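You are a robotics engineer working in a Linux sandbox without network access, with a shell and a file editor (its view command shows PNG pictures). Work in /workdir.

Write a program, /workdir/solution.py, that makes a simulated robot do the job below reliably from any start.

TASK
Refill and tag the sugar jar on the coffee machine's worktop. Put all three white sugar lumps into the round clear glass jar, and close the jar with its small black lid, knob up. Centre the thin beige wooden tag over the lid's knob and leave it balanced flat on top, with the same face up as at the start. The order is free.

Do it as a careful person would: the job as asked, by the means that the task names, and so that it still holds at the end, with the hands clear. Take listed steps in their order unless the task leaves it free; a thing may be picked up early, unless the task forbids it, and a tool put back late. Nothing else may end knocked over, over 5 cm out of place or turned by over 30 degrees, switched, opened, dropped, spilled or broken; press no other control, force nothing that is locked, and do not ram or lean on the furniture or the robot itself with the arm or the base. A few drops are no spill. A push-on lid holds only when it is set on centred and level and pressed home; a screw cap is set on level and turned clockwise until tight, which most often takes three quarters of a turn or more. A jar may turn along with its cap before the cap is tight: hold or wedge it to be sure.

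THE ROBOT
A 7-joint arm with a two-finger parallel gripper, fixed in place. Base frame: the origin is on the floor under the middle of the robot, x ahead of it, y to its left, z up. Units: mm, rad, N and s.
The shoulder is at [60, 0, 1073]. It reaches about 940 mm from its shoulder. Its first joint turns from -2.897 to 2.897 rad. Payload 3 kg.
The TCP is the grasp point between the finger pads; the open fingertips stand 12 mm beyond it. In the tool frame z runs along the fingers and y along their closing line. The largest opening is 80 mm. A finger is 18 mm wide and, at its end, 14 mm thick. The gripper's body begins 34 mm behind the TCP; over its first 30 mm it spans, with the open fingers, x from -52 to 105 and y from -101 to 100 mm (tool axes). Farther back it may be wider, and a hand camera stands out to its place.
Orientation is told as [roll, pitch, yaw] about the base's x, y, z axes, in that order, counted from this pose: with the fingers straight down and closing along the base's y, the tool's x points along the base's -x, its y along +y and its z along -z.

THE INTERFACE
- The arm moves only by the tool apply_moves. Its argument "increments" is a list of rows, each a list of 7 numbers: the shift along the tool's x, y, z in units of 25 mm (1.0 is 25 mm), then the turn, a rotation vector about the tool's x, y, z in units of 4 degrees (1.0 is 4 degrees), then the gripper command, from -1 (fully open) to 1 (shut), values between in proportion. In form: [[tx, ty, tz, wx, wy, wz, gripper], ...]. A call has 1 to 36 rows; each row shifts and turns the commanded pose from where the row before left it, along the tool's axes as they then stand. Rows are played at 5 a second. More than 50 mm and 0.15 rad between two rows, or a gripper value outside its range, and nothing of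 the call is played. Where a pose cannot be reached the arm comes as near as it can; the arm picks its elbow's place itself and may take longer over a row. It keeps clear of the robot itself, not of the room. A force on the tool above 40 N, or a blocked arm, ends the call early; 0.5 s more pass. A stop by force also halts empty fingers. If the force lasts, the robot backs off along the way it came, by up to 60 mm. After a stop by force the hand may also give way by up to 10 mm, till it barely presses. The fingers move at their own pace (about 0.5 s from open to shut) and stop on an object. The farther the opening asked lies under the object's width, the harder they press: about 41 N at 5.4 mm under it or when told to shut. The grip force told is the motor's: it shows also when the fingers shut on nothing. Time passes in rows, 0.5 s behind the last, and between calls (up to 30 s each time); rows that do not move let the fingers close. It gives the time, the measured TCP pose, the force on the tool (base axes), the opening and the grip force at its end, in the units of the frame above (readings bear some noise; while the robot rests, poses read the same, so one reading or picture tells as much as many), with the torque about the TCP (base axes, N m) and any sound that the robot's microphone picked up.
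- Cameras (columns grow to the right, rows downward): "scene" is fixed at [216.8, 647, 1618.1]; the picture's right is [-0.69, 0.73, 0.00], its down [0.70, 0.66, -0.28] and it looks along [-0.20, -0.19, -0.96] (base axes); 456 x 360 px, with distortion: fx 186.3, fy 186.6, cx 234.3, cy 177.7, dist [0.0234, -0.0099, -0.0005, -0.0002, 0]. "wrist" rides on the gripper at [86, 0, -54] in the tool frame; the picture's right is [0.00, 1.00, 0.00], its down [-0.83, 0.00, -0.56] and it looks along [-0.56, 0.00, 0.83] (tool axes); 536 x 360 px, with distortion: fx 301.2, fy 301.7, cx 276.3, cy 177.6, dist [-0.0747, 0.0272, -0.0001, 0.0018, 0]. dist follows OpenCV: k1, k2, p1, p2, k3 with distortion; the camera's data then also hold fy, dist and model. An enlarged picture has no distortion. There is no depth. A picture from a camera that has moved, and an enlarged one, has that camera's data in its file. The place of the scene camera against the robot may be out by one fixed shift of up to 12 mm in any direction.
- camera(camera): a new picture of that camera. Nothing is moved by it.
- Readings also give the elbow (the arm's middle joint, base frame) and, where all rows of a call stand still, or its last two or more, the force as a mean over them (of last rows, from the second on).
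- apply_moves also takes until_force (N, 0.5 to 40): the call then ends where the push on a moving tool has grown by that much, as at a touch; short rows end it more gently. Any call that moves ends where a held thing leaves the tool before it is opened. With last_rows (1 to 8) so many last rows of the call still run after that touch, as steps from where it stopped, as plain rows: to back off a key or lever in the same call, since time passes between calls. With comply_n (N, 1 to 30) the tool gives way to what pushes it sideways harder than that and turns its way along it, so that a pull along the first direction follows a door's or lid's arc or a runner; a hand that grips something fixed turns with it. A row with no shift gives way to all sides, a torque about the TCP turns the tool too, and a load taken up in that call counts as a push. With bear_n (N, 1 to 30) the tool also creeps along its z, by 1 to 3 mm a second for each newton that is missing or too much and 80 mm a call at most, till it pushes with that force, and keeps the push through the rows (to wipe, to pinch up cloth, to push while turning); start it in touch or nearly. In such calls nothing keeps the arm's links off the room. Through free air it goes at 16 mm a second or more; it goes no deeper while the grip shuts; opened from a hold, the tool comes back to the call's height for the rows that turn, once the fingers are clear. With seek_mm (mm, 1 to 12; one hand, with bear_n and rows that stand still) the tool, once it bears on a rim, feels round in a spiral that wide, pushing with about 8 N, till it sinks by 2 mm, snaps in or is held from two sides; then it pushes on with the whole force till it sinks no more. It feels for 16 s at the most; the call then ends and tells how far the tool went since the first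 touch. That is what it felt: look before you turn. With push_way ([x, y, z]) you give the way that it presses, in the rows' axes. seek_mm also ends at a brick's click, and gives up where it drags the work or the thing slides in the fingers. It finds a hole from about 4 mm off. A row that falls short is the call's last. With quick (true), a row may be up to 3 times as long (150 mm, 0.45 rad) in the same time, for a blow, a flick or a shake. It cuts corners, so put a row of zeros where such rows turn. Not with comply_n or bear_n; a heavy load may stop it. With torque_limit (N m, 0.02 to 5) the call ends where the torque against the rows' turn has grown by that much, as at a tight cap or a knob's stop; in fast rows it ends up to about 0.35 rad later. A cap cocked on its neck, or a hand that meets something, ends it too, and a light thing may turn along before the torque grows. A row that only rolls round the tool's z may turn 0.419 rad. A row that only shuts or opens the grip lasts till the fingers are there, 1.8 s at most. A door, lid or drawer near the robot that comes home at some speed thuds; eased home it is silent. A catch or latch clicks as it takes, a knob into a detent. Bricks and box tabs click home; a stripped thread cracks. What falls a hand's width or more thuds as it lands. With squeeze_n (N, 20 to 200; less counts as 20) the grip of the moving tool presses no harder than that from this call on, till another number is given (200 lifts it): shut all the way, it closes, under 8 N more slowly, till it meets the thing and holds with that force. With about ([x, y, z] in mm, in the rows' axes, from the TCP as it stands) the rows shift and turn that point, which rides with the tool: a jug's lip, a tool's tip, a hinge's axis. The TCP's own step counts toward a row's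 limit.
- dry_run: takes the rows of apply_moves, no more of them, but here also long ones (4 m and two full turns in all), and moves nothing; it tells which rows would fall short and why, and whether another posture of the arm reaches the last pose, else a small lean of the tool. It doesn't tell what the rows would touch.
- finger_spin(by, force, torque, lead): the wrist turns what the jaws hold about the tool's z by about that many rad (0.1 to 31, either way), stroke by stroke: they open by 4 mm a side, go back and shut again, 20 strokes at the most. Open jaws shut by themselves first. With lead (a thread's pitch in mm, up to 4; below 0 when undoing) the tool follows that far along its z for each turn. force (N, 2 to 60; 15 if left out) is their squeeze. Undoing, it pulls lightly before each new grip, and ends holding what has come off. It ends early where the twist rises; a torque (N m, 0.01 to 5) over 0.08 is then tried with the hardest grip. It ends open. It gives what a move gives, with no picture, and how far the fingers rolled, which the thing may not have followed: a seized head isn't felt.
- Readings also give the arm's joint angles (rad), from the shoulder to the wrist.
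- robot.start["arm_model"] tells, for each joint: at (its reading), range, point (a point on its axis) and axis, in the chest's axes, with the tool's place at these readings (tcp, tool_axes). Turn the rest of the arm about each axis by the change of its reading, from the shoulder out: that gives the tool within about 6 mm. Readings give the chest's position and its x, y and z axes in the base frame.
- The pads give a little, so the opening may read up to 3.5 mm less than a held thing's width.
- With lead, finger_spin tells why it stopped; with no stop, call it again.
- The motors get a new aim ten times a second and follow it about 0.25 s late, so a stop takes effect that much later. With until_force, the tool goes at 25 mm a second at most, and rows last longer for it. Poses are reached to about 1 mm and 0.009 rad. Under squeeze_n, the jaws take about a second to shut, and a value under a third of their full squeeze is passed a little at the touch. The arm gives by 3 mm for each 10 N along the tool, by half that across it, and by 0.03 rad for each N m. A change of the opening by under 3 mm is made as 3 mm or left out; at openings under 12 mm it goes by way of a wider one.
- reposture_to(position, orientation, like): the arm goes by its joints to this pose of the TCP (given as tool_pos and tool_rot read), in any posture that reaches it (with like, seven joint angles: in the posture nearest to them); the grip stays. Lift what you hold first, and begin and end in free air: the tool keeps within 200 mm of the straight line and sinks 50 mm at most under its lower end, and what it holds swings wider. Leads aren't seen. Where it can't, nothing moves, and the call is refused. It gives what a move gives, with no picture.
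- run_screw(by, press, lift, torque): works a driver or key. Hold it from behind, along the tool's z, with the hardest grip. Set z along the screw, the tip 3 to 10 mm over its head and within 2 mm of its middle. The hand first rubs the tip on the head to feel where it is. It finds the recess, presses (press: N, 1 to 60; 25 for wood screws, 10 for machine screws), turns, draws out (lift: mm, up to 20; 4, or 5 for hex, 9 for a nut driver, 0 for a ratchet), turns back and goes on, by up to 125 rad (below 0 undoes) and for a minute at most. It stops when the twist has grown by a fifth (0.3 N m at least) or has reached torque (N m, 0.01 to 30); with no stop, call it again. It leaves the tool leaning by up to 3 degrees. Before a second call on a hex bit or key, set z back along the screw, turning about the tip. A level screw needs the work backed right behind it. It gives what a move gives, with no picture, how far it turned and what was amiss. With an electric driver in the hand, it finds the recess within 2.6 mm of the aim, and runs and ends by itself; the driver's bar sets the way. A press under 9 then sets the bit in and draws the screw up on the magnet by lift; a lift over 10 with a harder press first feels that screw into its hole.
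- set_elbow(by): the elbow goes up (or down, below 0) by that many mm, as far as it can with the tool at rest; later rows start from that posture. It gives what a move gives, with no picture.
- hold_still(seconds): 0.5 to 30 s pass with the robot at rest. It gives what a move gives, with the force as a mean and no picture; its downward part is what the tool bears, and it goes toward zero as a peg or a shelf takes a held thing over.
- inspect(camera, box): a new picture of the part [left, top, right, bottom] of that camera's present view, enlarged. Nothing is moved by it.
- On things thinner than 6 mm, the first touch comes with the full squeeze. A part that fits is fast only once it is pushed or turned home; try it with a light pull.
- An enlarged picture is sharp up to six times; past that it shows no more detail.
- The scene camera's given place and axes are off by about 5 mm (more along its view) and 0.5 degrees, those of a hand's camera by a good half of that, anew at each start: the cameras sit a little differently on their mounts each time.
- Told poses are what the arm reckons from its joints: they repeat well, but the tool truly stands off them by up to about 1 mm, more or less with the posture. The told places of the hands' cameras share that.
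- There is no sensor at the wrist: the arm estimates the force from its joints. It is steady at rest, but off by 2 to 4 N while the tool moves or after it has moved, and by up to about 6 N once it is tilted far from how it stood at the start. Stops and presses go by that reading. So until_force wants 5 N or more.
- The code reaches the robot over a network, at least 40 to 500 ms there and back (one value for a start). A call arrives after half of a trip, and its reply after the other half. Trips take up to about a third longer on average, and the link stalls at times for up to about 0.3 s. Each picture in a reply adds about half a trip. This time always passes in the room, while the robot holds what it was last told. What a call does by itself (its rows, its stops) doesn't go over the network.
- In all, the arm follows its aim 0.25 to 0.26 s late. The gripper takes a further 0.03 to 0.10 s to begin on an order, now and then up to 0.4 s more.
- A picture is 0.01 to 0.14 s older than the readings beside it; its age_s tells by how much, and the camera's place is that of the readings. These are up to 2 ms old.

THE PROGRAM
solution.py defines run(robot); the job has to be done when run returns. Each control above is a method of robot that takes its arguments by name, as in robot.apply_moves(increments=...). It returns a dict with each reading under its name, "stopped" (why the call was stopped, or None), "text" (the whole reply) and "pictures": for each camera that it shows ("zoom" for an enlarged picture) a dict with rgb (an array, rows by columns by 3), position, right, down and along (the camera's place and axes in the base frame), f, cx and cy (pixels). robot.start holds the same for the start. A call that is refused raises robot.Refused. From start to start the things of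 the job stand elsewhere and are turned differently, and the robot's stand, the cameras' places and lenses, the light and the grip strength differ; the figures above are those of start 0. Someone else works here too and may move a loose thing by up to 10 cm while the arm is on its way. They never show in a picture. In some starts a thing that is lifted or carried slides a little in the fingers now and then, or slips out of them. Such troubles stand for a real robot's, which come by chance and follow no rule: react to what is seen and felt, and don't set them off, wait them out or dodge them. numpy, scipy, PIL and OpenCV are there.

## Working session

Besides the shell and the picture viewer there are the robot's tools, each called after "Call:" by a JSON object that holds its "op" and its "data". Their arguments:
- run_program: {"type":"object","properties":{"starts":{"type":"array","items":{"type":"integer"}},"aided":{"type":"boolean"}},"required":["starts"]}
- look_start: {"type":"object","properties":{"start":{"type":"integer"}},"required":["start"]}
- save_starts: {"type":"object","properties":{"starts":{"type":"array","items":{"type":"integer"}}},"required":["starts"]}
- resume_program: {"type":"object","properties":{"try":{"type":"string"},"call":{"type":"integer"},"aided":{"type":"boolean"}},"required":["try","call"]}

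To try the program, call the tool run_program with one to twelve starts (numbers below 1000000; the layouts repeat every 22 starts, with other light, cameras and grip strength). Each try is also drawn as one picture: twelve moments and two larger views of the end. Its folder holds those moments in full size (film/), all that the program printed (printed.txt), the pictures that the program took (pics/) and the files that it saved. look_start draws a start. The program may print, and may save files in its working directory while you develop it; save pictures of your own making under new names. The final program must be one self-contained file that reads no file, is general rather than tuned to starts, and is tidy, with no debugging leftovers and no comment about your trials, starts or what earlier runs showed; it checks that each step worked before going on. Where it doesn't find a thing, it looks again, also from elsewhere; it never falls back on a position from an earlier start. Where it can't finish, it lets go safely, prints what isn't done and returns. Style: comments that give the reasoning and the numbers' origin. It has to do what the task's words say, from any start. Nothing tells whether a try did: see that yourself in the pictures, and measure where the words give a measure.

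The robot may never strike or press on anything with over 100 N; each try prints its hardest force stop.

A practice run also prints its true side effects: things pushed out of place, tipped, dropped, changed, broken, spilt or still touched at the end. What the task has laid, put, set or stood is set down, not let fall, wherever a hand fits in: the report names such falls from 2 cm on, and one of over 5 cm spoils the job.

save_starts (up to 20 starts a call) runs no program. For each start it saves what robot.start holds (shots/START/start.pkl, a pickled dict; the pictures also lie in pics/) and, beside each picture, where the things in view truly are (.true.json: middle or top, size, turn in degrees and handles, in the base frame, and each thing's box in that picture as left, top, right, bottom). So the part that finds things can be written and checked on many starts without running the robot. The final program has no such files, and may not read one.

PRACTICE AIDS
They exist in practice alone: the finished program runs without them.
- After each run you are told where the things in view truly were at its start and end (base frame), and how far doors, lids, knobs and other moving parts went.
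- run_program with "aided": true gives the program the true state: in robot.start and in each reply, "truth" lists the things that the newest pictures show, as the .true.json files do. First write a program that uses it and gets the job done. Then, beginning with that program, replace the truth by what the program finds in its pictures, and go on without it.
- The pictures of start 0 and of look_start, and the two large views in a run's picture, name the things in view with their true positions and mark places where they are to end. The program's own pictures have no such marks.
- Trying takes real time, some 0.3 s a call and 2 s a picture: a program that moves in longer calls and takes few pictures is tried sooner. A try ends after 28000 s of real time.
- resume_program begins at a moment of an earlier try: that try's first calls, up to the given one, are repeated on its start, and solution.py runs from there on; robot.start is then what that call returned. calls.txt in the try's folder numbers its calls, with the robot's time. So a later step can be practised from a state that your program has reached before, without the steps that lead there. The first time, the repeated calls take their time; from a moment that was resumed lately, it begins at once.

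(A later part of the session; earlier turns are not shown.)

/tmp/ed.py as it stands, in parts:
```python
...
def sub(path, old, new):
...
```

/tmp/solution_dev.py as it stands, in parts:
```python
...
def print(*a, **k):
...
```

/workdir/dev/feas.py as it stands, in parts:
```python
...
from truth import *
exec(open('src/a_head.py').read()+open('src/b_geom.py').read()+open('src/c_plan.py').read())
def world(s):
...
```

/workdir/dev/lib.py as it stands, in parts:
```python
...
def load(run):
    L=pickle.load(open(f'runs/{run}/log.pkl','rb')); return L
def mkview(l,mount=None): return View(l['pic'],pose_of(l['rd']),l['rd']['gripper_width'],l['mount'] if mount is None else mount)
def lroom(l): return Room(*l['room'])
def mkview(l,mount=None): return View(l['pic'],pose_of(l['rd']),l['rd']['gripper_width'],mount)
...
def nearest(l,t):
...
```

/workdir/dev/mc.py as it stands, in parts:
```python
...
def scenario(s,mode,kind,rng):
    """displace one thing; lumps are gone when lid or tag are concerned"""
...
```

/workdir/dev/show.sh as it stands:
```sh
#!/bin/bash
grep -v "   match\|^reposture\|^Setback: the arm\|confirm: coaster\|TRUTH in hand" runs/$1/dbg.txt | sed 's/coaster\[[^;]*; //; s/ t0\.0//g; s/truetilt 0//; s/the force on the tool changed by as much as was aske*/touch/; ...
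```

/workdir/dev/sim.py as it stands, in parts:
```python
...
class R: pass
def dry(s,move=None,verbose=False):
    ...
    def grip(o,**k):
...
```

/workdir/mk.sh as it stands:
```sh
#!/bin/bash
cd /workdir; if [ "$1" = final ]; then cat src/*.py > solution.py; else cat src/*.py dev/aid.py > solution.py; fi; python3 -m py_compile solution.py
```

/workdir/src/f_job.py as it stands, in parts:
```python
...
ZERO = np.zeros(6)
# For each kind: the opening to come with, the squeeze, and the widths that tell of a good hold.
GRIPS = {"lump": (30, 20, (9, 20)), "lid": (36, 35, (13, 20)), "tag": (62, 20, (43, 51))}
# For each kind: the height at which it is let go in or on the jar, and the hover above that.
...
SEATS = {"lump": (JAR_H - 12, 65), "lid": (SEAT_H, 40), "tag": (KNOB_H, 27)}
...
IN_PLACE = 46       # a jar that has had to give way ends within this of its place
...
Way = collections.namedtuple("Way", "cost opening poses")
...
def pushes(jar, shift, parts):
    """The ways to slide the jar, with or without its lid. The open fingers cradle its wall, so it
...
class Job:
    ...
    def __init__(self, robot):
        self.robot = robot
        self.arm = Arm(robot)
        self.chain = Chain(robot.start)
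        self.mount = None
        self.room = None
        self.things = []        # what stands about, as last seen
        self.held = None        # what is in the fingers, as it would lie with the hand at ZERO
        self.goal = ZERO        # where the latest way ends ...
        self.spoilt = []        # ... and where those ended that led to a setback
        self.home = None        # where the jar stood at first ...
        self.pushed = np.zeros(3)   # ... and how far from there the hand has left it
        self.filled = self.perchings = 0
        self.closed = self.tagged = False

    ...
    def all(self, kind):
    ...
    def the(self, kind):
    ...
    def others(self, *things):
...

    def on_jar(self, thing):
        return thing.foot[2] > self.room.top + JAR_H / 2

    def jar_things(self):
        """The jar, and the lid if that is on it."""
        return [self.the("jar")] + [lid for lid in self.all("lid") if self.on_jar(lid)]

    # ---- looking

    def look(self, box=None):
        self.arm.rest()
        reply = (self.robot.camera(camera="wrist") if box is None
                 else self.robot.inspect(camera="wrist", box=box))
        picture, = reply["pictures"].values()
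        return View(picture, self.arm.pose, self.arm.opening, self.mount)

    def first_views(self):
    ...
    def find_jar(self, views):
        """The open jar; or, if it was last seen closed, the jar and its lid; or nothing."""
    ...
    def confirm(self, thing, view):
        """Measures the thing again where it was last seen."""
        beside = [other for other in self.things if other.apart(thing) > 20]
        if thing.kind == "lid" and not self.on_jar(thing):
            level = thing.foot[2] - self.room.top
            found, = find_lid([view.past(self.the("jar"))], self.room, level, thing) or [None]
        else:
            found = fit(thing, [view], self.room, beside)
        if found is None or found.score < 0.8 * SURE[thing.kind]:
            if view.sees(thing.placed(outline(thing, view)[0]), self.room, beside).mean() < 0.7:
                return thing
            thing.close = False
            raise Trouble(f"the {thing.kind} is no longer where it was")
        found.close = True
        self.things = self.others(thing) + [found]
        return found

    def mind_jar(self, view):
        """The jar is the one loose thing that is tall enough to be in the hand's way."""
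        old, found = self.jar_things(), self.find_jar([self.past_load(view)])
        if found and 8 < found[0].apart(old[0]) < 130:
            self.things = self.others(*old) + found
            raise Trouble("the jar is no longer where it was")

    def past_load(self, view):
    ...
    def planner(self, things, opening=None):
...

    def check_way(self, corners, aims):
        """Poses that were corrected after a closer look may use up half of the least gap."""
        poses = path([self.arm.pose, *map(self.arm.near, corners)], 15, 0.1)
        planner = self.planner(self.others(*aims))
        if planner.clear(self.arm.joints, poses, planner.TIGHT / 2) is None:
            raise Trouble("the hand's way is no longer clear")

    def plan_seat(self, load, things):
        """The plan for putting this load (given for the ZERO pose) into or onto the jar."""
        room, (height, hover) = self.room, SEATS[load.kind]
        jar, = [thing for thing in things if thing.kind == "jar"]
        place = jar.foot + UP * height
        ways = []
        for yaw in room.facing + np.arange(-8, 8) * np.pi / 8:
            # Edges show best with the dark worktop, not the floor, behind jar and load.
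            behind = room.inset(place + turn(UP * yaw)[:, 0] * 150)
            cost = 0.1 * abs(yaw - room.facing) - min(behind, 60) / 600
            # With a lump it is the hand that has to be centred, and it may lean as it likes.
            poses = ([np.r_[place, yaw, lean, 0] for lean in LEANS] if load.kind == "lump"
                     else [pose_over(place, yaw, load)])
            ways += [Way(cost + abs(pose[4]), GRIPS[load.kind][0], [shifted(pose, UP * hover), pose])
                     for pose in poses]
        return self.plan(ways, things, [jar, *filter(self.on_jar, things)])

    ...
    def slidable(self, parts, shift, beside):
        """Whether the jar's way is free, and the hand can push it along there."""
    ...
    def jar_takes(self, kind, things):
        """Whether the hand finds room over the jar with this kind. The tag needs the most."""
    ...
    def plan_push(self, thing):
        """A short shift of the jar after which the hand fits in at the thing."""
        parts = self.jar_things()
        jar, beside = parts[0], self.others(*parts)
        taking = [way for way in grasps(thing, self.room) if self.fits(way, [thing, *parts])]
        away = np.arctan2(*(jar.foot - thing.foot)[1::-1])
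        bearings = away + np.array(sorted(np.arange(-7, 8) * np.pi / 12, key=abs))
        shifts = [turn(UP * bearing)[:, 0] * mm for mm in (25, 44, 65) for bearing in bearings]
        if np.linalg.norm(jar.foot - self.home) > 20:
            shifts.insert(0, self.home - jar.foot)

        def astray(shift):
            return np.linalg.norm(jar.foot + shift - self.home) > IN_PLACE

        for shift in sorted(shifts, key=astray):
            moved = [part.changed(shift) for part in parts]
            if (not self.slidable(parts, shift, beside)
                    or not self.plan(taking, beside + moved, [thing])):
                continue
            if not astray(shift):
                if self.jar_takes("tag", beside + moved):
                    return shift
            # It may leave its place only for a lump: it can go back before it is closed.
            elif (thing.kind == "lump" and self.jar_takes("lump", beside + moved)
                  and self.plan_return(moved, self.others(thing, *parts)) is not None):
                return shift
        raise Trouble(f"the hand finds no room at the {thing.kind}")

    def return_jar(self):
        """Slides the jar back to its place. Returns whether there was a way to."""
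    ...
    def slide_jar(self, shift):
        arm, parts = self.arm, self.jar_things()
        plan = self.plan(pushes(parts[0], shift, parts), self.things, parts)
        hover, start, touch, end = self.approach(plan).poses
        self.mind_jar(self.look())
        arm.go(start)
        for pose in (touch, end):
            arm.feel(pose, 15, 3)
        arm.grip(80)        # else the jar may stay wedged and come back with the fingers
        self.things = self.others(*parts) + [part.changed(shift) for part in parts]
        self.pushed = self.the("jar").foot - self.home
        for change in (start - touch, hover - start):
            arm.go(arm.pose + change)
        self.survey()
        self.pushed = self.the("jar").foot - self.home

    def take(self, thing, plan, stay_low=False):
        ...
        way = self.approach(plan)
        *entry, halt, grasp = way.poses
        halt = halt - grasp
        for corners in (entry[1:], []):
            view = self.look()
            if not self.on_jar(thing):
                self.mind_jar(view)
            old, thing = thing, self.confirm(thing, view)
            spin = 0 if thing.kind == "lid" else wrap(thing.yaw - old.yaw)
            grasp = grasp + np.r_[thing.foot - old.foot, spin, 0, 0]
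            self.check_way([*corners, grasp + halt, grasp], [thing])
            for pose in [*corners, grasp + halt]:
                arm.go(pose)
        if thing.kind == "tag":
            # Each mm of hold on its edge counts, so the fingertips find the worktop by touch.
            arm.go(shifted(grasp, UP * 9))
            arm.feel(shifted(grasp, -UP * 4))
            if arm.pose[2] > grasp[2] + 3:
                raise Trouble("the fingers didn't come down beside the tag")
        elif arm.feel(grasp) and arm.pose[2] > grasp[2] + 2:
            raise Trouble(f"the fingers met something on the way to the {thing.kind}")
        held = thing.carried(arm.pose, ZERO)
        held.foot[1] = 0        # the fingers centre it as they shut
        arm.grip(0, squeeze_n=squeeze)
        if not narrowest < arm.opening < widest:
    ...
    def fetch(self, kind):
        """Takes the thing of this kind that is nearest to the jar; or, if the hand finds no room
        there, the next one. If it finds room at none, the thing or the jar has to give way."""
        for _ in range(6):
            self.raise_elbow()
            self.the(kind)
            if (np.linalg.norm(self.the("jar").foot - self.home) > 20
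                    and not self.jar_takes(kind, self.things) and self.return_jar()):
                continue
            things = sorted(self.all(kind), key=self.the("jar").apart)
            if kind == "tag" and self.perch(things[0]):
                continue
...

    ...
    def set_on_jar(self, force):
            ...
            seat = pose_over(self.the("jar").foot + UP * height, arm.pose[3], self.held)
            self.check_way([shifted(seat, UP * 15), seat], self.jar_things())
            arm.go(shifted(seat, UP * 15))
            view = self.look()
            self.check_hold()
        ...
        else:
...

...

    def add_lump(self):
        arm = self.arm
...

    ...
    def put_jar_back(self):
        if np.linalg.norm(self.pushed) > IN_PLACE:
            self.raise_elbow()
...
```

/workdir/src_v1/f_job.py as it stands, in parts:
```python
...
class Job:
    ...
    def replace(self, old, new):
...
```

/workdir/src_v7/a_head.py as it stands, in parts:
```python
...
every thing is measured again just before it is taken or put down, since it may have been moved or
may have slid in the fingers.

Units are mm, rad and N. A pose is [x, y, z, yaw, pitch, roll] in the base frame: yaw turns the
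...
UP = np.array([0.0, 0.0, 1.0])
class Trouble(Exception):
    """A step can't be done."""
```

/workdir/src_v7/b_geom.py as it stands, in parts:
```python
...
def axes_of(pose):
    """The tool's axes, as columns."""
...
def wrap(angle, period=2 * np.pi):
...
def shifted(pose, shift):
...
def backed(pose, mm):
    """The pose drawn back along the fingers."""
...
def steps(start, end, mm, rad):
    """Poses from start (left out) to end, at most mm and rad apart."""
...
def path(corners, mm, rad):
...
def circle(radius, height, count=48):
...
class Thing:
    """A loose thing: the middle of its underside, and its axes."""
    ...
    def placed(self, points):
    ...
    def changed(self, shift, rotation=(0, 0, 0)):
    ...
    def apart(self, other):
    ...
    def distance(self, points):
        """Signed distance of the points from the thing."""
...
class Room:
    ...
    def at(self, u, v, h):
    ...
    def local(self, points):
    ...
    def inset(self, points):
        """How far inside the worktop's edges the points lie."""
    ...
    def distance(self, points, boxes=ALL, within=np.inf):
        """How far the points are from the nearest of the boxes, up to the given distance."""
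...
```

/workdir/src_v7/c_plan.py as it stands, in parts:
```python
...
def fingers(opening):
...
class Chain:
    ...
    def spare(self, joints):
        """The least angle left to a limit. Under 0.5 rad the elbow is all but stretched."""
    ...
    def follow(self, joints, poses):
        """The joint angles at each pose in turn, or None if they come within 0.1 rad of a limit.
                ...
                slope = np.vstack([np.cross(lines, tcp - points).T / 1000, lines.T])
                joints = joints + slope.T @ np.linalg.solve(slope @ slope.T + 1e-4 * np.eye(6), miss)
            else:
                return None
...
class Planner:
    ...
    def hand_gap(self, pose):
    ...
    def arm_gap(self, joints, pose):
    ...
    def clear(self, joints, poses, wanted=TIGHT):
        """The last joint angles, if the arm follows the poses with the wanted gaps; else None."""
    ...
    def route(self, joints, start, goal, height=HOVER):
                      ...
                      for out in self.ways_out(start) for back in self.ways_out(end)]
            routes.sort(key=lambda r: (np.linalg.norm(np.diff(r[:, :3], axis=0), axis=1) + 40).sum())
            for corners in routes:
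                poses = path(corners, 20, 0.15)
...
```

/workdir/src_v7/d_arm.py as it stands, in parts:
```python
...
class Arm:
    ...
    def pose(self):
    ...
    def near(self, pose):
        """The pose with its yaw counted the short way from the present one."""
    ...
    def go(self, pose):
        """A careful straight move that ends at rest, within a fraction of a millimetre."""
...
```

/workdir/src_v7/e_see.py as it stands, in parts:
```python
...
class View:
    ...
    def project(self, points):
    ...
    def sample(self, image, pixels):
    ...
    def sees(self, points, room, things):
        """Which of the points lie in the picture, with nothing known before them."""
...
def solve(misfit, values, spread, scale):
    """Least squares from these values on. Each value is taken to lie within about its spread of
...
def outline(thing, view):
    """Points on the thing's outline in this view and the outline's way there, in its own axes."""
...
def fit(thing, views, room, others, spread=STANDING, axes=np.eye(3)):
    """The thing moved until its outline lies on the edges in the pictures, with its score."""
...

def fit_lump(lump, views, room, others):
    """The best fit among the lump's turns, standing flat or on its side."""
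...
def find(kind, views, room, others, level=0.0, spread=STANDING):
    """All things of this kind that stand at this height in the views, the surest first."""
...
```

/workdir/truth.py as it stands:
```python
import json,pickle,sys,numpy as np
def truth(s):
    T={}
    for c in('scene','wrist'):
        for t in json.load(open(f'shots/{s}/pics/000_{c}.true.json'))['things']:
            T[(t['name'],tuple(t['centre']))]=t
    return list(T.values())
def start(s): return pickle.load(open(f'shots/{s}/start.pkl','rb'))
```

```bash
cd /workdir; sed -n '128,140p' runs/020_start67/calls.txt | cut -c1-260; ls runs/020_start67; dev/show.sh 020_start45 '76,110p' 230; cat dev/t31.py
```

```text
128 317.1 s hold_still
129 317.4 s camera
130 318.8 s apply_moves
131 320.1 s hold_still
132 321.1 s apply_moves
133 322.4 s hold_still
134 326.2 s apply_moves
135 328.8 s apply_moves
136 330.4 s apply_moves
137 331.7 s hold_still
138 337.9 s apply_moves
139 345.8 s apply_moves
140 347.1 s hold_still
calls.txt
dbg.txt
film
film.png
log.pkl
pics
printed.txt
solution.py
[309|61|615s] confirm: tag[ 9.3 -71.8 -0. ] y133 s1.00 err[-0.2 -0.2 0. ] 
 [316] stop: stopped in row 7: touch [343.1, 470.5, 929.3] w 61.9 []
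[318|61|629s] take: tag w 47.2
 [319] stop: stopped in row 8: the held thing left the tool[439.9, 415.3, 958.7] w 23.0 []
 TRUTH new place: tag [ 79.3 -56.6 -0. ] tilt 0 (look 62)
[330|64|652s] take_stock: jar[-178.5 -81.5 0. ] y45 s0.00; lid[-178.5 -81.5 89. ] y45 s0.83; tag[ 79.2 -57.5 0. ] y159 s1.00
[336|65|671s] approach: [ 80.3 -57.9 16.2] [-110.8 8.6 0. ] open 62 q3 0.24
[338|66|672s] confirm: tag[ 79.5 -57.3 0. ] y160 s0.82 err[-0.3 -0.6 0. ] 
[344|67|682s] confirm: tag[ 79.7 -57.1 -0. ] y159 s0.98 err[ 0. -0.6 0. ] 
 [353] stop: stopped in row 7: touch [403.5, 432.1, 928.3] w 62.3 []
[355|67|697s] take: tag w 47.2
 [356] stop: stopped in row 31: the held thing left the tool[373.5, 349.8, 1032.4] w 31.3 ['heard: thud']
 TRUTH new place: tag [ 114.6 -142.9 -0. ] tilt 0 (look 68)
[367|70|720s] take_stock: jar[-178.4 -81.6 -0. ] y45 s0.00; lid[-178.4 -81.6 89. ] y45 s0.80; tag[ 114.6 -143.6 0. ] y37 s1.00
[369|70|734s] approach: [ 114.6 -143.6 15. ] [126.8 0. 0. ] open 62 q3 -0.15
[371|71|735s] confirm: tag[ 114.4 -144. 0. ] y36 s0.98 err[-0.9 -0.6 0. ] 
[377|72|745s] confirm: tag[ 114.6 -143.5 -0. ] y37 s0.93 err[-0.5 -0.4 0. ] 
 [386] stop: stopped in row 7: touch [366.7, 347.8, 926.8] w 61.9 []
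[388|72|760s] take: tag w 47.2
[389|72|763s] approach: [226.6 -32.1 19.8] [134.9 -0. -0. ] open 62 q3 -0.19
[391|73|764s] measure_held: [ 0.3 0. 11.3] tilt 0.0 s0.00 err[0.2 0.3 0.4] 
 [396] stop: stopped in row 9: touch [526.0, 347.3, 934.8] w 47.2 []
[400|73|784s] approach: [217.8 -41.3 15. ] [134.9 0. 0. ] open 56 q3 -0.16
 TRUTH new place: tag [228.5 -30.5 8. ] tilt 0 (look 74)
[402|74|785s] confirm: tag[227.4 -31.4 8. ] y45 s1.00 err[-1.4 0.1 0. ] 
[408|75|795s] confirm: tag[227.7 -31.4 8. ] y45 s0.99 err[-1.2 -0.1 0. ] 
 [417] stop: stopped in row 7: touch [512.0, 346.7, 927.1] w 56.9 []
[419|75|812s] take: tag w 47.2
[421|75|823s] approach: [-178.4 -67.7 129.1] [ 0. -0.2 -0.3] open 62 q3 0.42
[423|76|824s] measure_jar: True lid[-178.5 -81. 89. ] y45 s0.98 err[-0.5 0.1 0. ] 
[423|76|824s] measure_held: [14.1 0. 5.7] tilt 3.6 s0.00 err[-0.1 -0.2 3.8] truetilt 4
[429|77|830s] measure_held: [14.4 0. 5.5] tilt 3.6 s0.00 err[-1.1 -0.6 0.5] 
[429|77|830s] measure_jar: True lid[-178.4 -81.1 89. ] y45 s0.97 err[-0.4 -0.1 0. ] 
 [430] stop: stopped in row 11: touch [214.2, 609.4, 1044.7] w 47.2 []
[430|77|833s] set_on_jar: 0.1
import sys; A=sys.argv[1:]; sys.argv=sys.argv[:1]
exec(open('dev/lib.py').read())
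L=load(A[0]); ims=[]
for k in map(int,A[1:]):
    l=L[k]; v=mkview(l,l['mount']); im=v.picture['rgb'].copy()
    im=cv2.resize(np.uint8(255*(im/255.)**.7),None,fx=1.3,fy=1.3)
    if l['held']:
        h=Thing(*l['held']).carried(ZERO,v.pose)
        for p in v.project(h.placed(h.corners())): cv2.circle(im,tuple(((p+.5)*1.3).astype(int)),2,(0,255,0),-1)
    cv2.putText(im,str(k),(5,20),0,.7,(255,255,0),2); ims.append(im)
while len(ims)%2: ims.append(ims[0]*0)
cv2.imwrite('/tmp/o.png',np.vstack([np.hstack(ims[i:i+2]) for i in range(0,len(ims),2)])[...,::-1])
```

```bash
cd /workdir; python3 dev/t31.py 020_start45 7 12 29 30; cp /tmp/o.png /tmp/o1.png; cat > dev/t45.py <<'E'
exec(open('dev/lib.py').read())
class R: pass
r=R(); r.start=start(1)
def chk(run,k,goal):
    L=load(run); l=L[k]; j=Job(r); j.room=room=lroom(l); j.arm.reading=l['rd']; j.things=[Thing(*t) for t in l['things']]
    g=np.r_[room.at(*goal[:3]),room.facing+np.radians(goal[3]),np.radians(goal[4:])]
    t=min(j.all('lump'),key=lambda t:np.linalg.norm((t.foot-g[:3])[:2]))
    f=j.confirm(t,mkview(l,l['mount'])); spin=wrap(f.yaw-t.yaw); print(run,k,'shift',f.foot-t.foot,'spin',np.degrees(spin),'here',room.local(j.arm.pose[:3]))
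    P=j.planner(j.others(f))
    for name,gg in (('old',g),('new',g+np.r_[f.foot-t.foot,spin,0,0])):
        gg=j.arm.near(gg)
        for mm in (60,30,20,10,0):
            p=backed(gg,mm); tr=j.chain.follow(j.arm.joints,steps(j.arm.pose,p,15,.1))
            print('  ',name,mm,'hand %.1f'%P.hand_gap(p),'arm',tr and '%.1f spare %.2f'%(P.arm_gap(tr[-1],p),j.chain.spare(tr[-1])))
chk('020_start45',21,[-275.2,-31.5,17.6,63.6,22.9,0])
chk('020_start45',29,[-154.5,27.1,15,-53.2,0,0])
chk('020_start67',18,[-154.5,26.7,15,-52.7,0,0])
E
python3 dev/t45.py
```

```text
020_start45 21 shift [-0.12  0.27 -0.  ] spin -5.394266472022908 here [-320.1  -139.03  136.88]
   old 60 hand 30.0 arm None
   old 30 hand 30.0 arm None
   old 20 hand 26.8 arm 28.0 spare 0.20
   old 10 hand 18.9 arm 28.0 spare 0.29
   old 0 hand 10.2 arm 28.0 spare 0.36
   new 60 hand 30.0 arm None
   new 30 hand 30.0 arm None
   new 20 hand 27.2 arm 28.0 spare 0.11
   new 10 hand 19.2 arm 28.0 spare 0.22
   new 0 hand 10.2 arm 28.0 spare 0.31
020_start45 29 shift [ 0.57  0.43 -0.  ] spin 5.567036944897856 here [-154.81   27.03  147.58]
   old 60 hand 20.5 arm 7.7 spare 0.67
   old 30 hand 18.4 arm 6.4 spare 0.66
   old 20 hand 15.0 arm 6.3 spare 0.66
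   old 10 hand 11.6 arm 6.2 spare 0.66
   old 0 hand 11.6 arm 6.2 spare 0.66
   new 60 hand 14.7 arm 6.9 spare 0.76
   new 30 hand 12.9 arm 5.4 spare 0.76
   new 20 hand 7.9 arm 5.3 spare 0.75
   new 10 hand 3.3 arm 5.2 spare 0.75
   new 0 hand 3.3 arm 5.1 spare 0.75
020_start67 18 shift [ 0.51 -0.52 -0.  ] spin 5.51327441500265 here [-155.38   26.88  148.55]
   old 60 hand 20.1 arm 18.9 spare 0.80
   old 30 hand 18.8 arm 17.7 spare 0.80
   old 20 hand 15.1 arm 17.8 spare 0.81
   old 10 hand 11.6 arm 18.0 spare 0.81
   old 0 hand 11.6 arm 18.2 spare 0.81
   new 60 hand 14.0 arm 17.9 spare 0.89
   new 30 hand 12.3 arm 16.9 spare 0.90
   new 20 hand 7.3 arm 17.0 spare 0.90
   new 10 hand 2.6 arm 17.2 spare 0.90
   new 0 hand 2.6 arm 17.3 spare 0.90
```

View /tmp/o1.png

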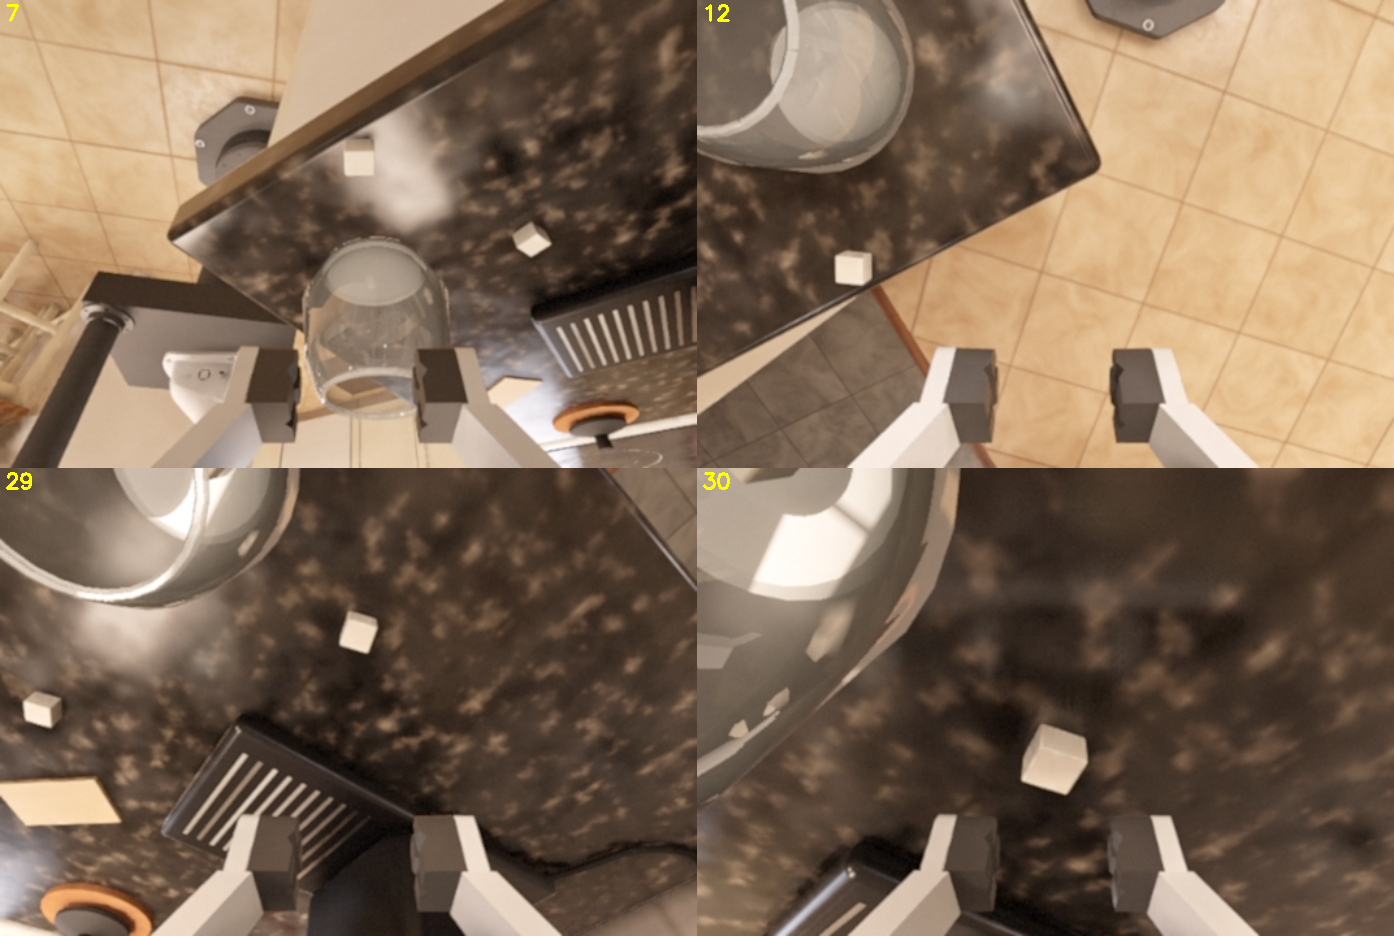

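```bash
cd /workdir; cat > dev/t46.py <<'E'
exec(open('dev/lib.py').read())
import os
rng=np.random.default_rng(0); real=[]; fake=[]
for run in sorted(glob.glob('runs/01[68]_*')+glob.glob('runs/020_*')):
    if not os.path.exists(run+'/log.pkl'): continue
    L=load(run[5:])
    for k,l in enumerate(L):
        if not l['tag'].startswith('take') or 'add_lump' not in l['tag'] or not l['truth']: continue
        v=mkview(l,l['mount']); room=lroom(l); T=[Thing(*t) for t in l['things']]
        ax=axes_of(v.pose)[:,2]; aim=v.pose[:3]+ax*(room.top+8-v.pose[2])/ax[2]
        t=min([t for t in T if t.kind=='lump'],key=lambda t:np.linalg.norm(t.foot-aim))
        n=nearest(l,t); beside=[o for o in T if o.apart(t)>20]
        f=fit(t,[v],room,beside); s=f.score if f else 0
        if n and n.apart(t)<4:
            real.append(s)
            if s<.8: print(run,k,'%.2f'%s,f and (f.foot-n.foot)[:2],f and np.degrees(wrap(f.yaw-n.yaw,np.pi/2)).round())
        for _ in range(6):
            g=t.changed(np.r_[rng.uniform(-60,60,2),0])
            if all(o.distance(g.foot+UP*5)>15 for o in T) and room.inset(g.foot)>10 and room.distance(g.foot)>10:
                f=fit(g,[v],room,beside); fake.append(f.score if f else 0)
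print(len(real),len(fake),np.percentile(fake,[50,90,99,100]))
E
python3 dev/t46.py
```

```text
runs/018_start45 7 0.25 [-2.37  1.79] 1.0
runs/018_start45 16 0.03 [-3.07 -0.8 ] -5.0
runs/018_start54 17 0.73 [ 0.6 -0.9] -4.0
runs/020_start45 7 0.53 [-1.49 -0.43] -2.0
runs/020_start45 16 0.28 [-2.05  1.47] 2.0
runs/020_start54 17 0.77 [ 0.48 -0.03] 0.0
runs/020_start67 6 0.23 [-3.84 -1.09] 1.0
runs/020_start67 22 0.31 [ 3.12 -0.77] 2.0
runs/020_start71 6 0.45 [ 0.85 -3.11] -0.0
168 666 [0.   0.11 0.26 0.3 ]
```

```bash
cd /workdir; grep -n -B8 -A6 "isn't to be seen in the fingers" runs/020_start20/dbg.txt | cut -c1-200
```

```text
71-[235|47|445s] approach: [258.8 -63.9  15. ] [179.3   0.    0. ] open 62 q3 -0.02
72-[237|48|446s] confirm: tag[259.2 -63.6   7.3] y89 t12.1 s0.80 err[-0.3  0.2  7.6] truetilt 9
73-[243|49|456s] confirm: tag[259.3 -64.3   7.3] y90 t12.1 s0.69 err[-0.7 -0.4  7.6] truetilt 9
74-  [252] stop: stopped in row 7: the force on the tool changed by as much as was aske [560.5, 337.1, 927.5] w 61.8 []
75-[254|49|471s] take: tag w 47.5
76-[255|49|473s] approach: [259.7 -44.9  12.8] [178.3 -11.2   3.9] open 62 q3 -0.04
77-  TRUTH in hand: tag [2.  0.9 8.4] tilt 4 w 47.5 (look 50)
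78-   match [ 0.6 -0.   0.8] [ 0.  -2.4 -0. ] 0.40
79:Setback: the tag isn't to be seen in the fingers.
80-[260|50|488s] approach: [  49.7 -120.7    4.8] [  0.  -11.2   3.9] open 61.5 q3 0.27
81-  TRUTH in hand: tag [2.2 0.1 8.8] tilt 4 w 47.5 (look 51)
82-  [267] stop: stopped in row 12: the force on the tool changed by as much as was ask [370.2, 445.5, 931.0] w 47.5 []
83-[269|51|507s] put_down: 
84-  TRUTH new place: tag [  49.7 -122.9   -0.4] tilt 0 (look 52)
85-[278|54|519s] take_stock: jar[-178.  -148.2    0. ] y45 t0.0 s0.00; lid[-178.  -148.2   89. ] y45 t0.0 s0.71; coaster[260.6   1.7  -0. ] y0 t0.0 s0.96; tag[  48.8 -123.     0. ] y90 t0.0 s0.96
```

```bash
cd /workdir; cat > dev/t47.py <<'E'
exec(open('dev/lib.py').read())
import os
G=[]
for run in sorted(glob.glob('runs/01[68]_*')+glob.glob('runs/020_*')):
    if not os.path.exists(run+'/log.pkl'): continue
    L=load(run[5:])
    for k,l in enumerate(L):
        if not l['tag'].startswith(('take','slide')) or not l['truth']: continue
        v=mkview(l,l['mount']); room=lroom(l); T=[Thing(*t) for t in l['things']]
        if 'add_lump' in l['tag'] and l['tag'].startswith('take'):
            ax=axes_of(v.pose)[:,2]; aim=v.pose[:3]+ax*(room.top+8-v.pose[2])/ax[2]
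            t=min([t for t in T if t.kind=='lump'],key=lambda t:np.linalg.norm(t.foot-aim))
            g=np.percentile(v.sample(v.grey,v.project(t.placed(circle(20,6)))[None]),75)
            f=fit(t,[v],room,[o for o in T if o.apart(t)>20]); G.append((g,f.score if f else 0))
        if any(t.kind=='lid' and t.foot[2]>room.top+40 for t in T): continue
        old=[t for t in T if t.kind=='jar'][0]
        F=find('jar',[v],room,[])[:1]
        if F and 8<F[0].apart(old)<130:
            n=nearest(l,old); o=fit(old,[v],room,[])
            print(run,k,'apart %.0f'%F[0].apart(old),'true moved',n and '%.0f'%n.apart(old),'score %.2f'%F[0].score,'seen %.2f'%v.sees(F[0].placed(outline(F[0],v)[0]),room,[]).mean(),'old score',o and '%.2f'%o.score,'old seen %.2f'%v.sees(old.placed(outline(old,v)[0]),room,[]).mean())
G=np.array(sorted(G)); print(G[-25:].T); print(np.percentile(G[:,0],[10,50,80]))
E
python3 dev/t47.py
```

```text
runs/020_start66 15 apart 36 true moved 1 score 0.92 seen 0.53 old score 0.19 old seen 0.08
runs/020_start67 10 apart 39 true moved 1 score 0.56 seen 0.60 old score 0.79 old seen 0.24
runs/020_start71 6 apart 73 true moved 73 score 0.74 seen 0.60 old score 0.32 old seen 0.29
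[[ 48.33  49.92  51.29  52.06  54.3   55.44  56.41  57.67  60.94  61.93  62.85  63.57  64.08  67.12  68.55  69.84  97.46 137.14 157.6  157.76 175.87 179.79 180.16 185.09 219.5 ]
 [  1.     1.     1.     1.     1.     1.     1.     1.     1.     1.     1.     1.     1.     1.     1.     1.     1.     1.     0.23   0.31   0.45   0.25   0.53   0.28   0.03]]
[19.31 31.67 44.19]
```

```bash
cd /workdir; cat > /tmp/e1.py <<'E'
exec(open('/tmp/ed.py').read())
F='src/f_job.py'
sub(F,'''            if view.sees(thing.placed(outline(thing, view)[0]), self.room, beside).mean() < 0.7:
                return thing
''','''            hidden = view.sees(thing.placed(outline(thing, view)[0]), self.room, beside).mean() < 0.7
            if hidden or thing.kind == "lump" and in_glare(thing, view):
                return thing
''')
sub('src/e_see.py','''def fit_lump(''','''def in_glare(lump, view):
    """Whether the worktop round the lump is too bright to tell it by. Without glare it is under 70."""
    ring = view.sample(view.grey, view.project(lump.placed(circle(20, 6)))[None])
    return np.percentile(ring, 75) > 120


def fit_lump(''')
sub(F,'''        """The jar is the one loose thing that is tall enough to be in the hand's way."""
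        old, found = self.jar_things(), self.find_jar([self.past_load(view)])
        if found and 8 < found[0].apart(old[0]) < 130:
            self.things = self.others(*old) + found
''','''        """The jar is the one loose thing that is tall enough to be in the hand's way. Seen aslant,
        other rings in the glass may pass for its rim, so the same alarm is raised only once."""
        old, found = self.jar_things(), self.find_jar([self.past_load(view)])
        if (found and 8 < found[0].apart(old[0]) < 130
                and all(found[0].apart(alarm) > 8 for alarm in self.alarms)):
            self.alarms.append(found[0])
            self.things = self.others(*old) + found
''')
sub(F,'''        self.home = None ''','''        self.alarms = []        # where the jar was unexpectedly seen
        self.home = None ''')
sub(F,'''"lump": (30, 20, (9, 20))''','''"lump": (30, 20, (9, 22))''')
sub(F,'''    def check_way(self, corners, aims):
        """Poses that were corrected after a closer look may use up half of the least gap."""
        poses = path([self.arm.pose, *map(self.arm.near, corners)], 15, 0.1)
        planner = self.planner(self.others(*aims))
        if planner.clear(self.arm.joints, poses, planner.TIGHT / 2) is None:
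            raise Trouble("the hand's way is no longer clear")
''','''    def first_clear(self, choices, aims):
        """The first of these lists of poses that the arm can follow from here. Having been
        corrected after a closer look, they may use up half of the least gap."""
        arm, planner = self.arm, self.planner(self.others(*aims))
        for corners in choices:
            poses = path([arm.pose, *map(arm.near, corners)], 15, 0.1)
            if planner.clear(arm.joints, poses, planner.TIGHT / 2) is not None:
                return corners
        raise Trouble("the hand's way is no longer clear")
''')
sub(F,'''            spin = 0 if thing.kind == "lid" else wrap(thing.yaw - old.yaw)
            grasp = grasp + np.r_[thing.foot - old.foot, spin, 0, 0]
            self.check_way([*corners, grasp + halt, grasp], [thing])
            for pose in [*corners, grasp + halt]:
                arm.go(pose)
''','''            spin = 0 if thing.kind == "lid" else wrap(thing.yaw - old.yaw)
            # Where the hand has no room to follow a lump's turn, the pads make up for 0.2 rad.
            spins = [spin, spin - np.clip(spin, -0.2, 0.2)] if thing.kind == "lump" else [spin]
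            ends = [grasp + np.r_[thing.foot - old.foot, spin, 0, 0] for spin in spins]
            *corners, grasp = self.first_clear([[*corners, end + halt, end] for end in ends],
                                               [thing])
            for pose in corners:
                arm.go(pose)
''')
sub(F,'''            self.check_way([shifted(seat, UP * 15), seat], self.jar_things())
            arm.go(shifted(seat, UP * 15))
''','''            above, _ = self.first_clear([[shifted(seat, UP * 15), seat]], self.jar_things())
            arm.go(above)
''')
E
python3 /tmp/e1.py; grep -n check_way src/* dev/aid.py dev/sim.py; cat > dev/t48.py <<'E'
import sys; A=sys.argv[1:]; sys.argv=sys.argv[:1]
src=open('dev/mc.py').read().split('if A:')[0]; exec(src)
for k in (37,119,28,6):
    s=k%22; mv=scenario(s,'moved','jar',np.random.default_rng(k)); ok,j=dry(s,mv,verbose=True); print(mv.info)
    if not ok and k!=6:
        j.held=None; parts=j.jar_things(); beside=j.others(*parts)
        for shift in j.home - parts[0].foot + np.vstack([np.zeros(3), circle(25, 0, 8)]):
            W=pushes(parts[0],shift,parts); P=j.planner(beside,75)
            print(j.room.axes.T@shift,len(W),'best gap',max([min(P.hand_gap(p) for p in w.poses) for w in W]+[-99]).round(),j.slidable(parts,shift,beside))
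E
python3 dev/t48.py
```

```text
15 5 L[4,-11] FAIL the hand finds no room 3s
jar at [-153.   84.] yaw -30 jar [-177.    6.] base [  92. -708.]
[-24.47 -78.44   0.  ] 48 best gap -16.0 False
[ -6.8  -60.76   0.  ] 48 best gap -5.0 False
[-24.47 -53.44   0.  ] 48 best gap -22.0 False
[-42.15 -60.76   0.  ] 48 best gap -23.0 False
[-49.47 -78.44   0.  ] 48 best gap -25.0 False
[-42.15 -96.12   0.  ] 48 best gap -22.0 False
[ -24.47 -103.44    0.  ] 48 best gap -12.0 False
[ -6.8  -96.12   0.  ] 48 best gap -2.0 False
[  0.53 -78.44   0.  ] 48 best gap 3.0 False
9 5 L[24,0] FAIL the hand finds no room 6s
jar at [-215.   93.] yaw 75 jar [-246.   15.] base [  92. -708.]
[-30.73 -78.1    0.  ] 48 best gap 30.0 False
[-13.05 -60.42   0.  ] 48 best gap 30.0 False
[-30.73 -53.1    0.  ] 48 best gap 30.0 False
[-48.41 -60.42   0.  ] 48 best gap 30.0 False
[-55.73 -78.1    0.  ] 48 best gap 30.0 False
[-48.41 -95.78   0.  ] 48 best gap 30.0 False
[ -30.73 -103.1     0.  ] 48 best gap 30.0 False
[-13.05 -95.78   0.  ] 48 best gap 30.0 False
[ -5.73 -78.1    0.  ] 48 best gap 30.0 False
6 5 L[-36,0] >[-90,0] L[5,0] >[-90,0] FAIL the hand finds no room at the lump 12s
jar at [-148.  155.] yaw 72 jar [-173.  100.] base [-258. -608.]
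[-25.13 -54.22   0.  ] 48 best gap -27.0 False
[ -7.45 -36.55   0.  ] 48 best gap -14.0 False
[-25.13 -29.22   0.  ] 48 best gap -23.0 False
[-42.81 -36.55   0.  ] 48 best gap -14.0 False
[-50.13 -54.22   0.  ] 48 best gap -22.0 False
[-42.81 -71.9    0.  ] 48 best gap -30.0 False
[-25.13 -79.22   0.  ] 48 best gap -21.0 False
[ -7.45 -71.9    0.  ] 48 best gap -9.0 False
[ -0.13 -54.22   0.  ] 48 best gap -2.0 False
6 5 L[-36,0] >[-45,0] L[5,0] >[0,0] push[-73,0] PUSH [-182.   41.] PUSH [-182.   41.] L/[90,17] >[0,0] push[-29,0] PUSH [-219.   16.] PUSH [-219.   16.] lid/[150,0] >[-68,0] tag/[-66,-9] >[145,-9] FAIL SIM joints 45s
jar at [-182.   41.] yaw 72 jar [-173.  100.] base [-258. -608.]
```

```bash
cd /workdir; ./mk.sh final; awk 'length>100{print FILENAME":"FNR": "length}' src/*.py; python3 -m pyflakes solution.py 2>&1 | head; python3 -m pycodestyle --max-line-length=100 solution.py 2>&1 | head -20; python3 - <<'E'
import re,ast
s=open('/workdir/solution.py').read()
t=ast.parse(s); names=set()
for n in ast.walk(t):
    if isinstance(n,(ast.FunctionDef,ast.ClassDef)): names.add(n.name)
    if isinstance(n,ast.Name) and isinstance(n.ctx,ast.Store): names.add(n.id)
    if isinstance(n,ast.Attribute) and isinstance(n.ctx,ast.Store): names.add(n.attr)
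print([n for n in names if len(re.findall(r'\b'+n+r'\b',s))<2])
for f in ast.walk(t):
    if isinstance(f,ast.FunctionDef):
        st={n.id for n in ast.walk(f) if isinstance(n,ast.Name) and isinstance(n.ctx,ast.Store)}|{a.arg for a in f.args.args}
        ld={n.id for n in ast.walk(f) if isinstance(n,ast.Name) and isinstance(n.ctx,ast.Load)}
        if st-ld-{'_','self'}: print(f.name,st-ld-{'_','self'})
E
for f in src/*.py; do tail -c 60 $f | xxd | tail -1; done
```

```text
src/c_plan.py:63: 101
src/c_plan.py:162: 101
src/e_see.py:463: 103
src/f_job.py:260: 101
src/f_job.py:406: 101
python3.13: No module named pyflakes
python3.13: No module named pycodestyle
['run']bash: xxd: command not found
bash: xxd: command not found
bash: xxd: command not found
bash: xxd: command not found
bash: xxd: command not found
bash: xxd: command not found
```

```bash
cd /workdir; cat > /tmp/e1.py <<'E'
exec(open('/tmp/ed.py').read())
F='src/f_job.py'; C='src/c_plan.py'
sub(C,'''                joints = joints + slope.T @ np.linalg.solve(slope @ slope.T + 1e-4 * np.eye(6), miss)
''','''                damped = slope @ slope.T + 1e-4 * np.eye(6)
                joints = joints + slope.T @ np.linalg.solve(damped, miss)
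''')
sub(C,'''            routes.sort(key=lambda r: (np.linalg.norm(np.diff(r[:, :3], axis=0), axis=1) + 40).sum())
''','''            # A corner takes as long as 40 mm do.
            routes.sort(key=lambda r: sum(np.linalg.norm(np.diff(r[:, :3], axis=0), axis=1) + 40))
''')
sub('src/e_see.py','''    """Whether the worktop round the lump is too bright to tell it by. Without glare it is under 70."""''','''    """Whether the worktop round the lump is too bright to tell it by; it is mostly under 70."""''')
sub(F,'''            hidden = view.sees(thing.placed(outline(thing, view)[0]), self.room, beside).mean() < 0.7
            if hidden or thing.kind == "lump" and in_glare(thing, view):
''','''            seen = view.sees(thing.placed(outline(thing, view)[0]), self.room, beside)
            if seen.mean() < 0.7 or thing.kind == "lump" and in_glare(thing, view):
''')
sub(F,'''            ways += [Way(cost + abs(pose[4]), GRIPS[load.kind][0], [shifted(pose, UP * hover), pose])
                     for pose in poses]
''','''            ways += [Way(cost + abs(pose[4]), opening, [shifted(pose, UP * hover), pose])
                     for pose in poses]
''')
sub(F,'''        room, (height, hover) = self.room, SEATS[load.kind]
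''','''        room, (height, hover), opening = self.room, SEATS[load.kind], GRIPS[load.kind][0]
''')
sub('src/a_head.py','''may have slid in the fingers.
''','''may have slid in the fingers. The thin tag is first laid across the coaster's edge, to be taken
there with a deep grip. Where the jar leaves the hand no room at a thing, it is slid aside, and
ends within 5 cm of its place.
''')
sub(F,'''        self.goal = ZERO        # where the latest way ends ...
        self.spoilt = []        # ... and where those ended that led to a setback
        self.alarms = []        # where the jar was unexpectedly seen
        self.home = None        # where the jar stood at first ...
        self.pushed = np.zeros(3)   # ... and how far from there the hand has left it
''','''        self.goal = ZERO        # where the latest way ends ...
        self.spoilt = []        # ... and where those ended that led to a setback
        self.alarms = []        # where the jar was unexpectedly seen
        self.home = None        # where the jar stood at first ...
        self.astray = 0.0       # ... and how far from there the hand has left it
''')
s=open(F).read()
s=s.replace('''        self.pushed = self.the("jar").foot - self.home
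''','''        self.astray = self.from_home(self.the("jar"))
''').replace('np.linalg.norm(self.pushed)','self.astray')
open(F,'w').write(s)
sub(F,'''    # ---- looking
''','''    def from_home(self, jar):
        return np.linalg.norm(jar.foot - self.home)

    # ---- looking
''')
sub(F,'''        if np.linalg.norm(jar.foot - self.home) > 20:
            shifts.insert(0, self.home - jar.foot)

        def astray(shift):
            return np.linalg.norm(jar.foot + shift - self.home) > IN_PLACE

        for shift in sorted(shifts, key=astray):
''','''        if self.from_home(jar) > 20:
            shifts.insert(0, self.home - jar.foot)
        for shift in sorted(shifts, key=lambda s: self.from_home(jar.changed(s)) > IN_PLACE):
''')
sub(F,'''            if not astray(shift):
''','''            if self.from_home(moved[0]) <= IN_PLACE:
''')
sub(F,'''            if (np.linalg.norm(self.the("jar").foot - self.home) > 20
                    and not self.jar_takes(kind, self.things) and self.return_jar()):
''','''            # Someone may have moved the jar to where the hand doesn't fit in above it.
            if (self.from_home(self.the("jar")) > 20 and not self.jar_takes(kind, self.things)
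                    and self.return_jar()):
''')
sub(F,'''self.astray < IN_PLACE),''','''self.astray <= IN_PLACE),''')
E
python3 /tmp/e1.py; ./mk.sh final; awk 'length>100{print FILENAME":"FNR": "length}' src/*.py; grep -n -B3 '^# ------' solution.py | cut -c1-60; grep -n "astray\|pushed" src/*.py; python3 dev/sim.py 1 6 8; ./mk.sh
```

```text
47-    """A step can't be done."""
48-
49-
50:# -------------------------------------------------------
--
243-        return np.min(gaps + [np.full(local.shape[:-1], 
244-
245-
246:# ------------------------------------------------------
--
424-        return None
425-
426-
427:# ------------------------------------------------------
--
508-        self.reading = self.robot.hold_still(seconds=0.5
509-
510-
511:# ------------------------------------------------------
--
1020-    return (tags or find("tag", views, room, [], KNOB_H
1021-
1022-
1023:# -----------------------------------------------------
src/f_job.py:122:        self.astray = 0.0       # ... and how far from there the hand has left it
src/f_job.py:531:        self.astray = self.from_home(self.the("jar"))
src/f_job.py:535:        self.astray = self.from_home(self.the("jar"))
src/f_job.py:725:        if self.astray > IN_PLACE:
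src/f_job.py:728:        if self.astray > IN_PLACE:
src/f_job.py:803:            ("the jar isn't back in its place", self.astray <= IN_PLACE),
1 6 L[-122,-11] >[0,0] RE L/[-161,0] >[0,0] RE L[15,0] >[0,0] lid[0,0] >[0,0] tag[41,0] >[115,0] deep[115,0] >[0,0] end h 365 5s
6 5 L[-36,0] >[-68,0] L[5,0] >[-68,0] push[-88,-9] PUSH [-173.  100.] PUSH [-173.  100.] L/[90,17] >[0,0] lid/[150,0] >[0,0] tag/[-66,0] >[128,0] deep[128,0] >[0,0] end h 365 16s
8 6 L[-46,0] >[-45,-9] L[-8,0] >[-45,-9] L/[-23,-23] >[-45,-9] lid[0,0] >[-68,0] tag[165,0] >[122,0] RE deep[122,-9] >[-68,-9] end h 157 4s
```

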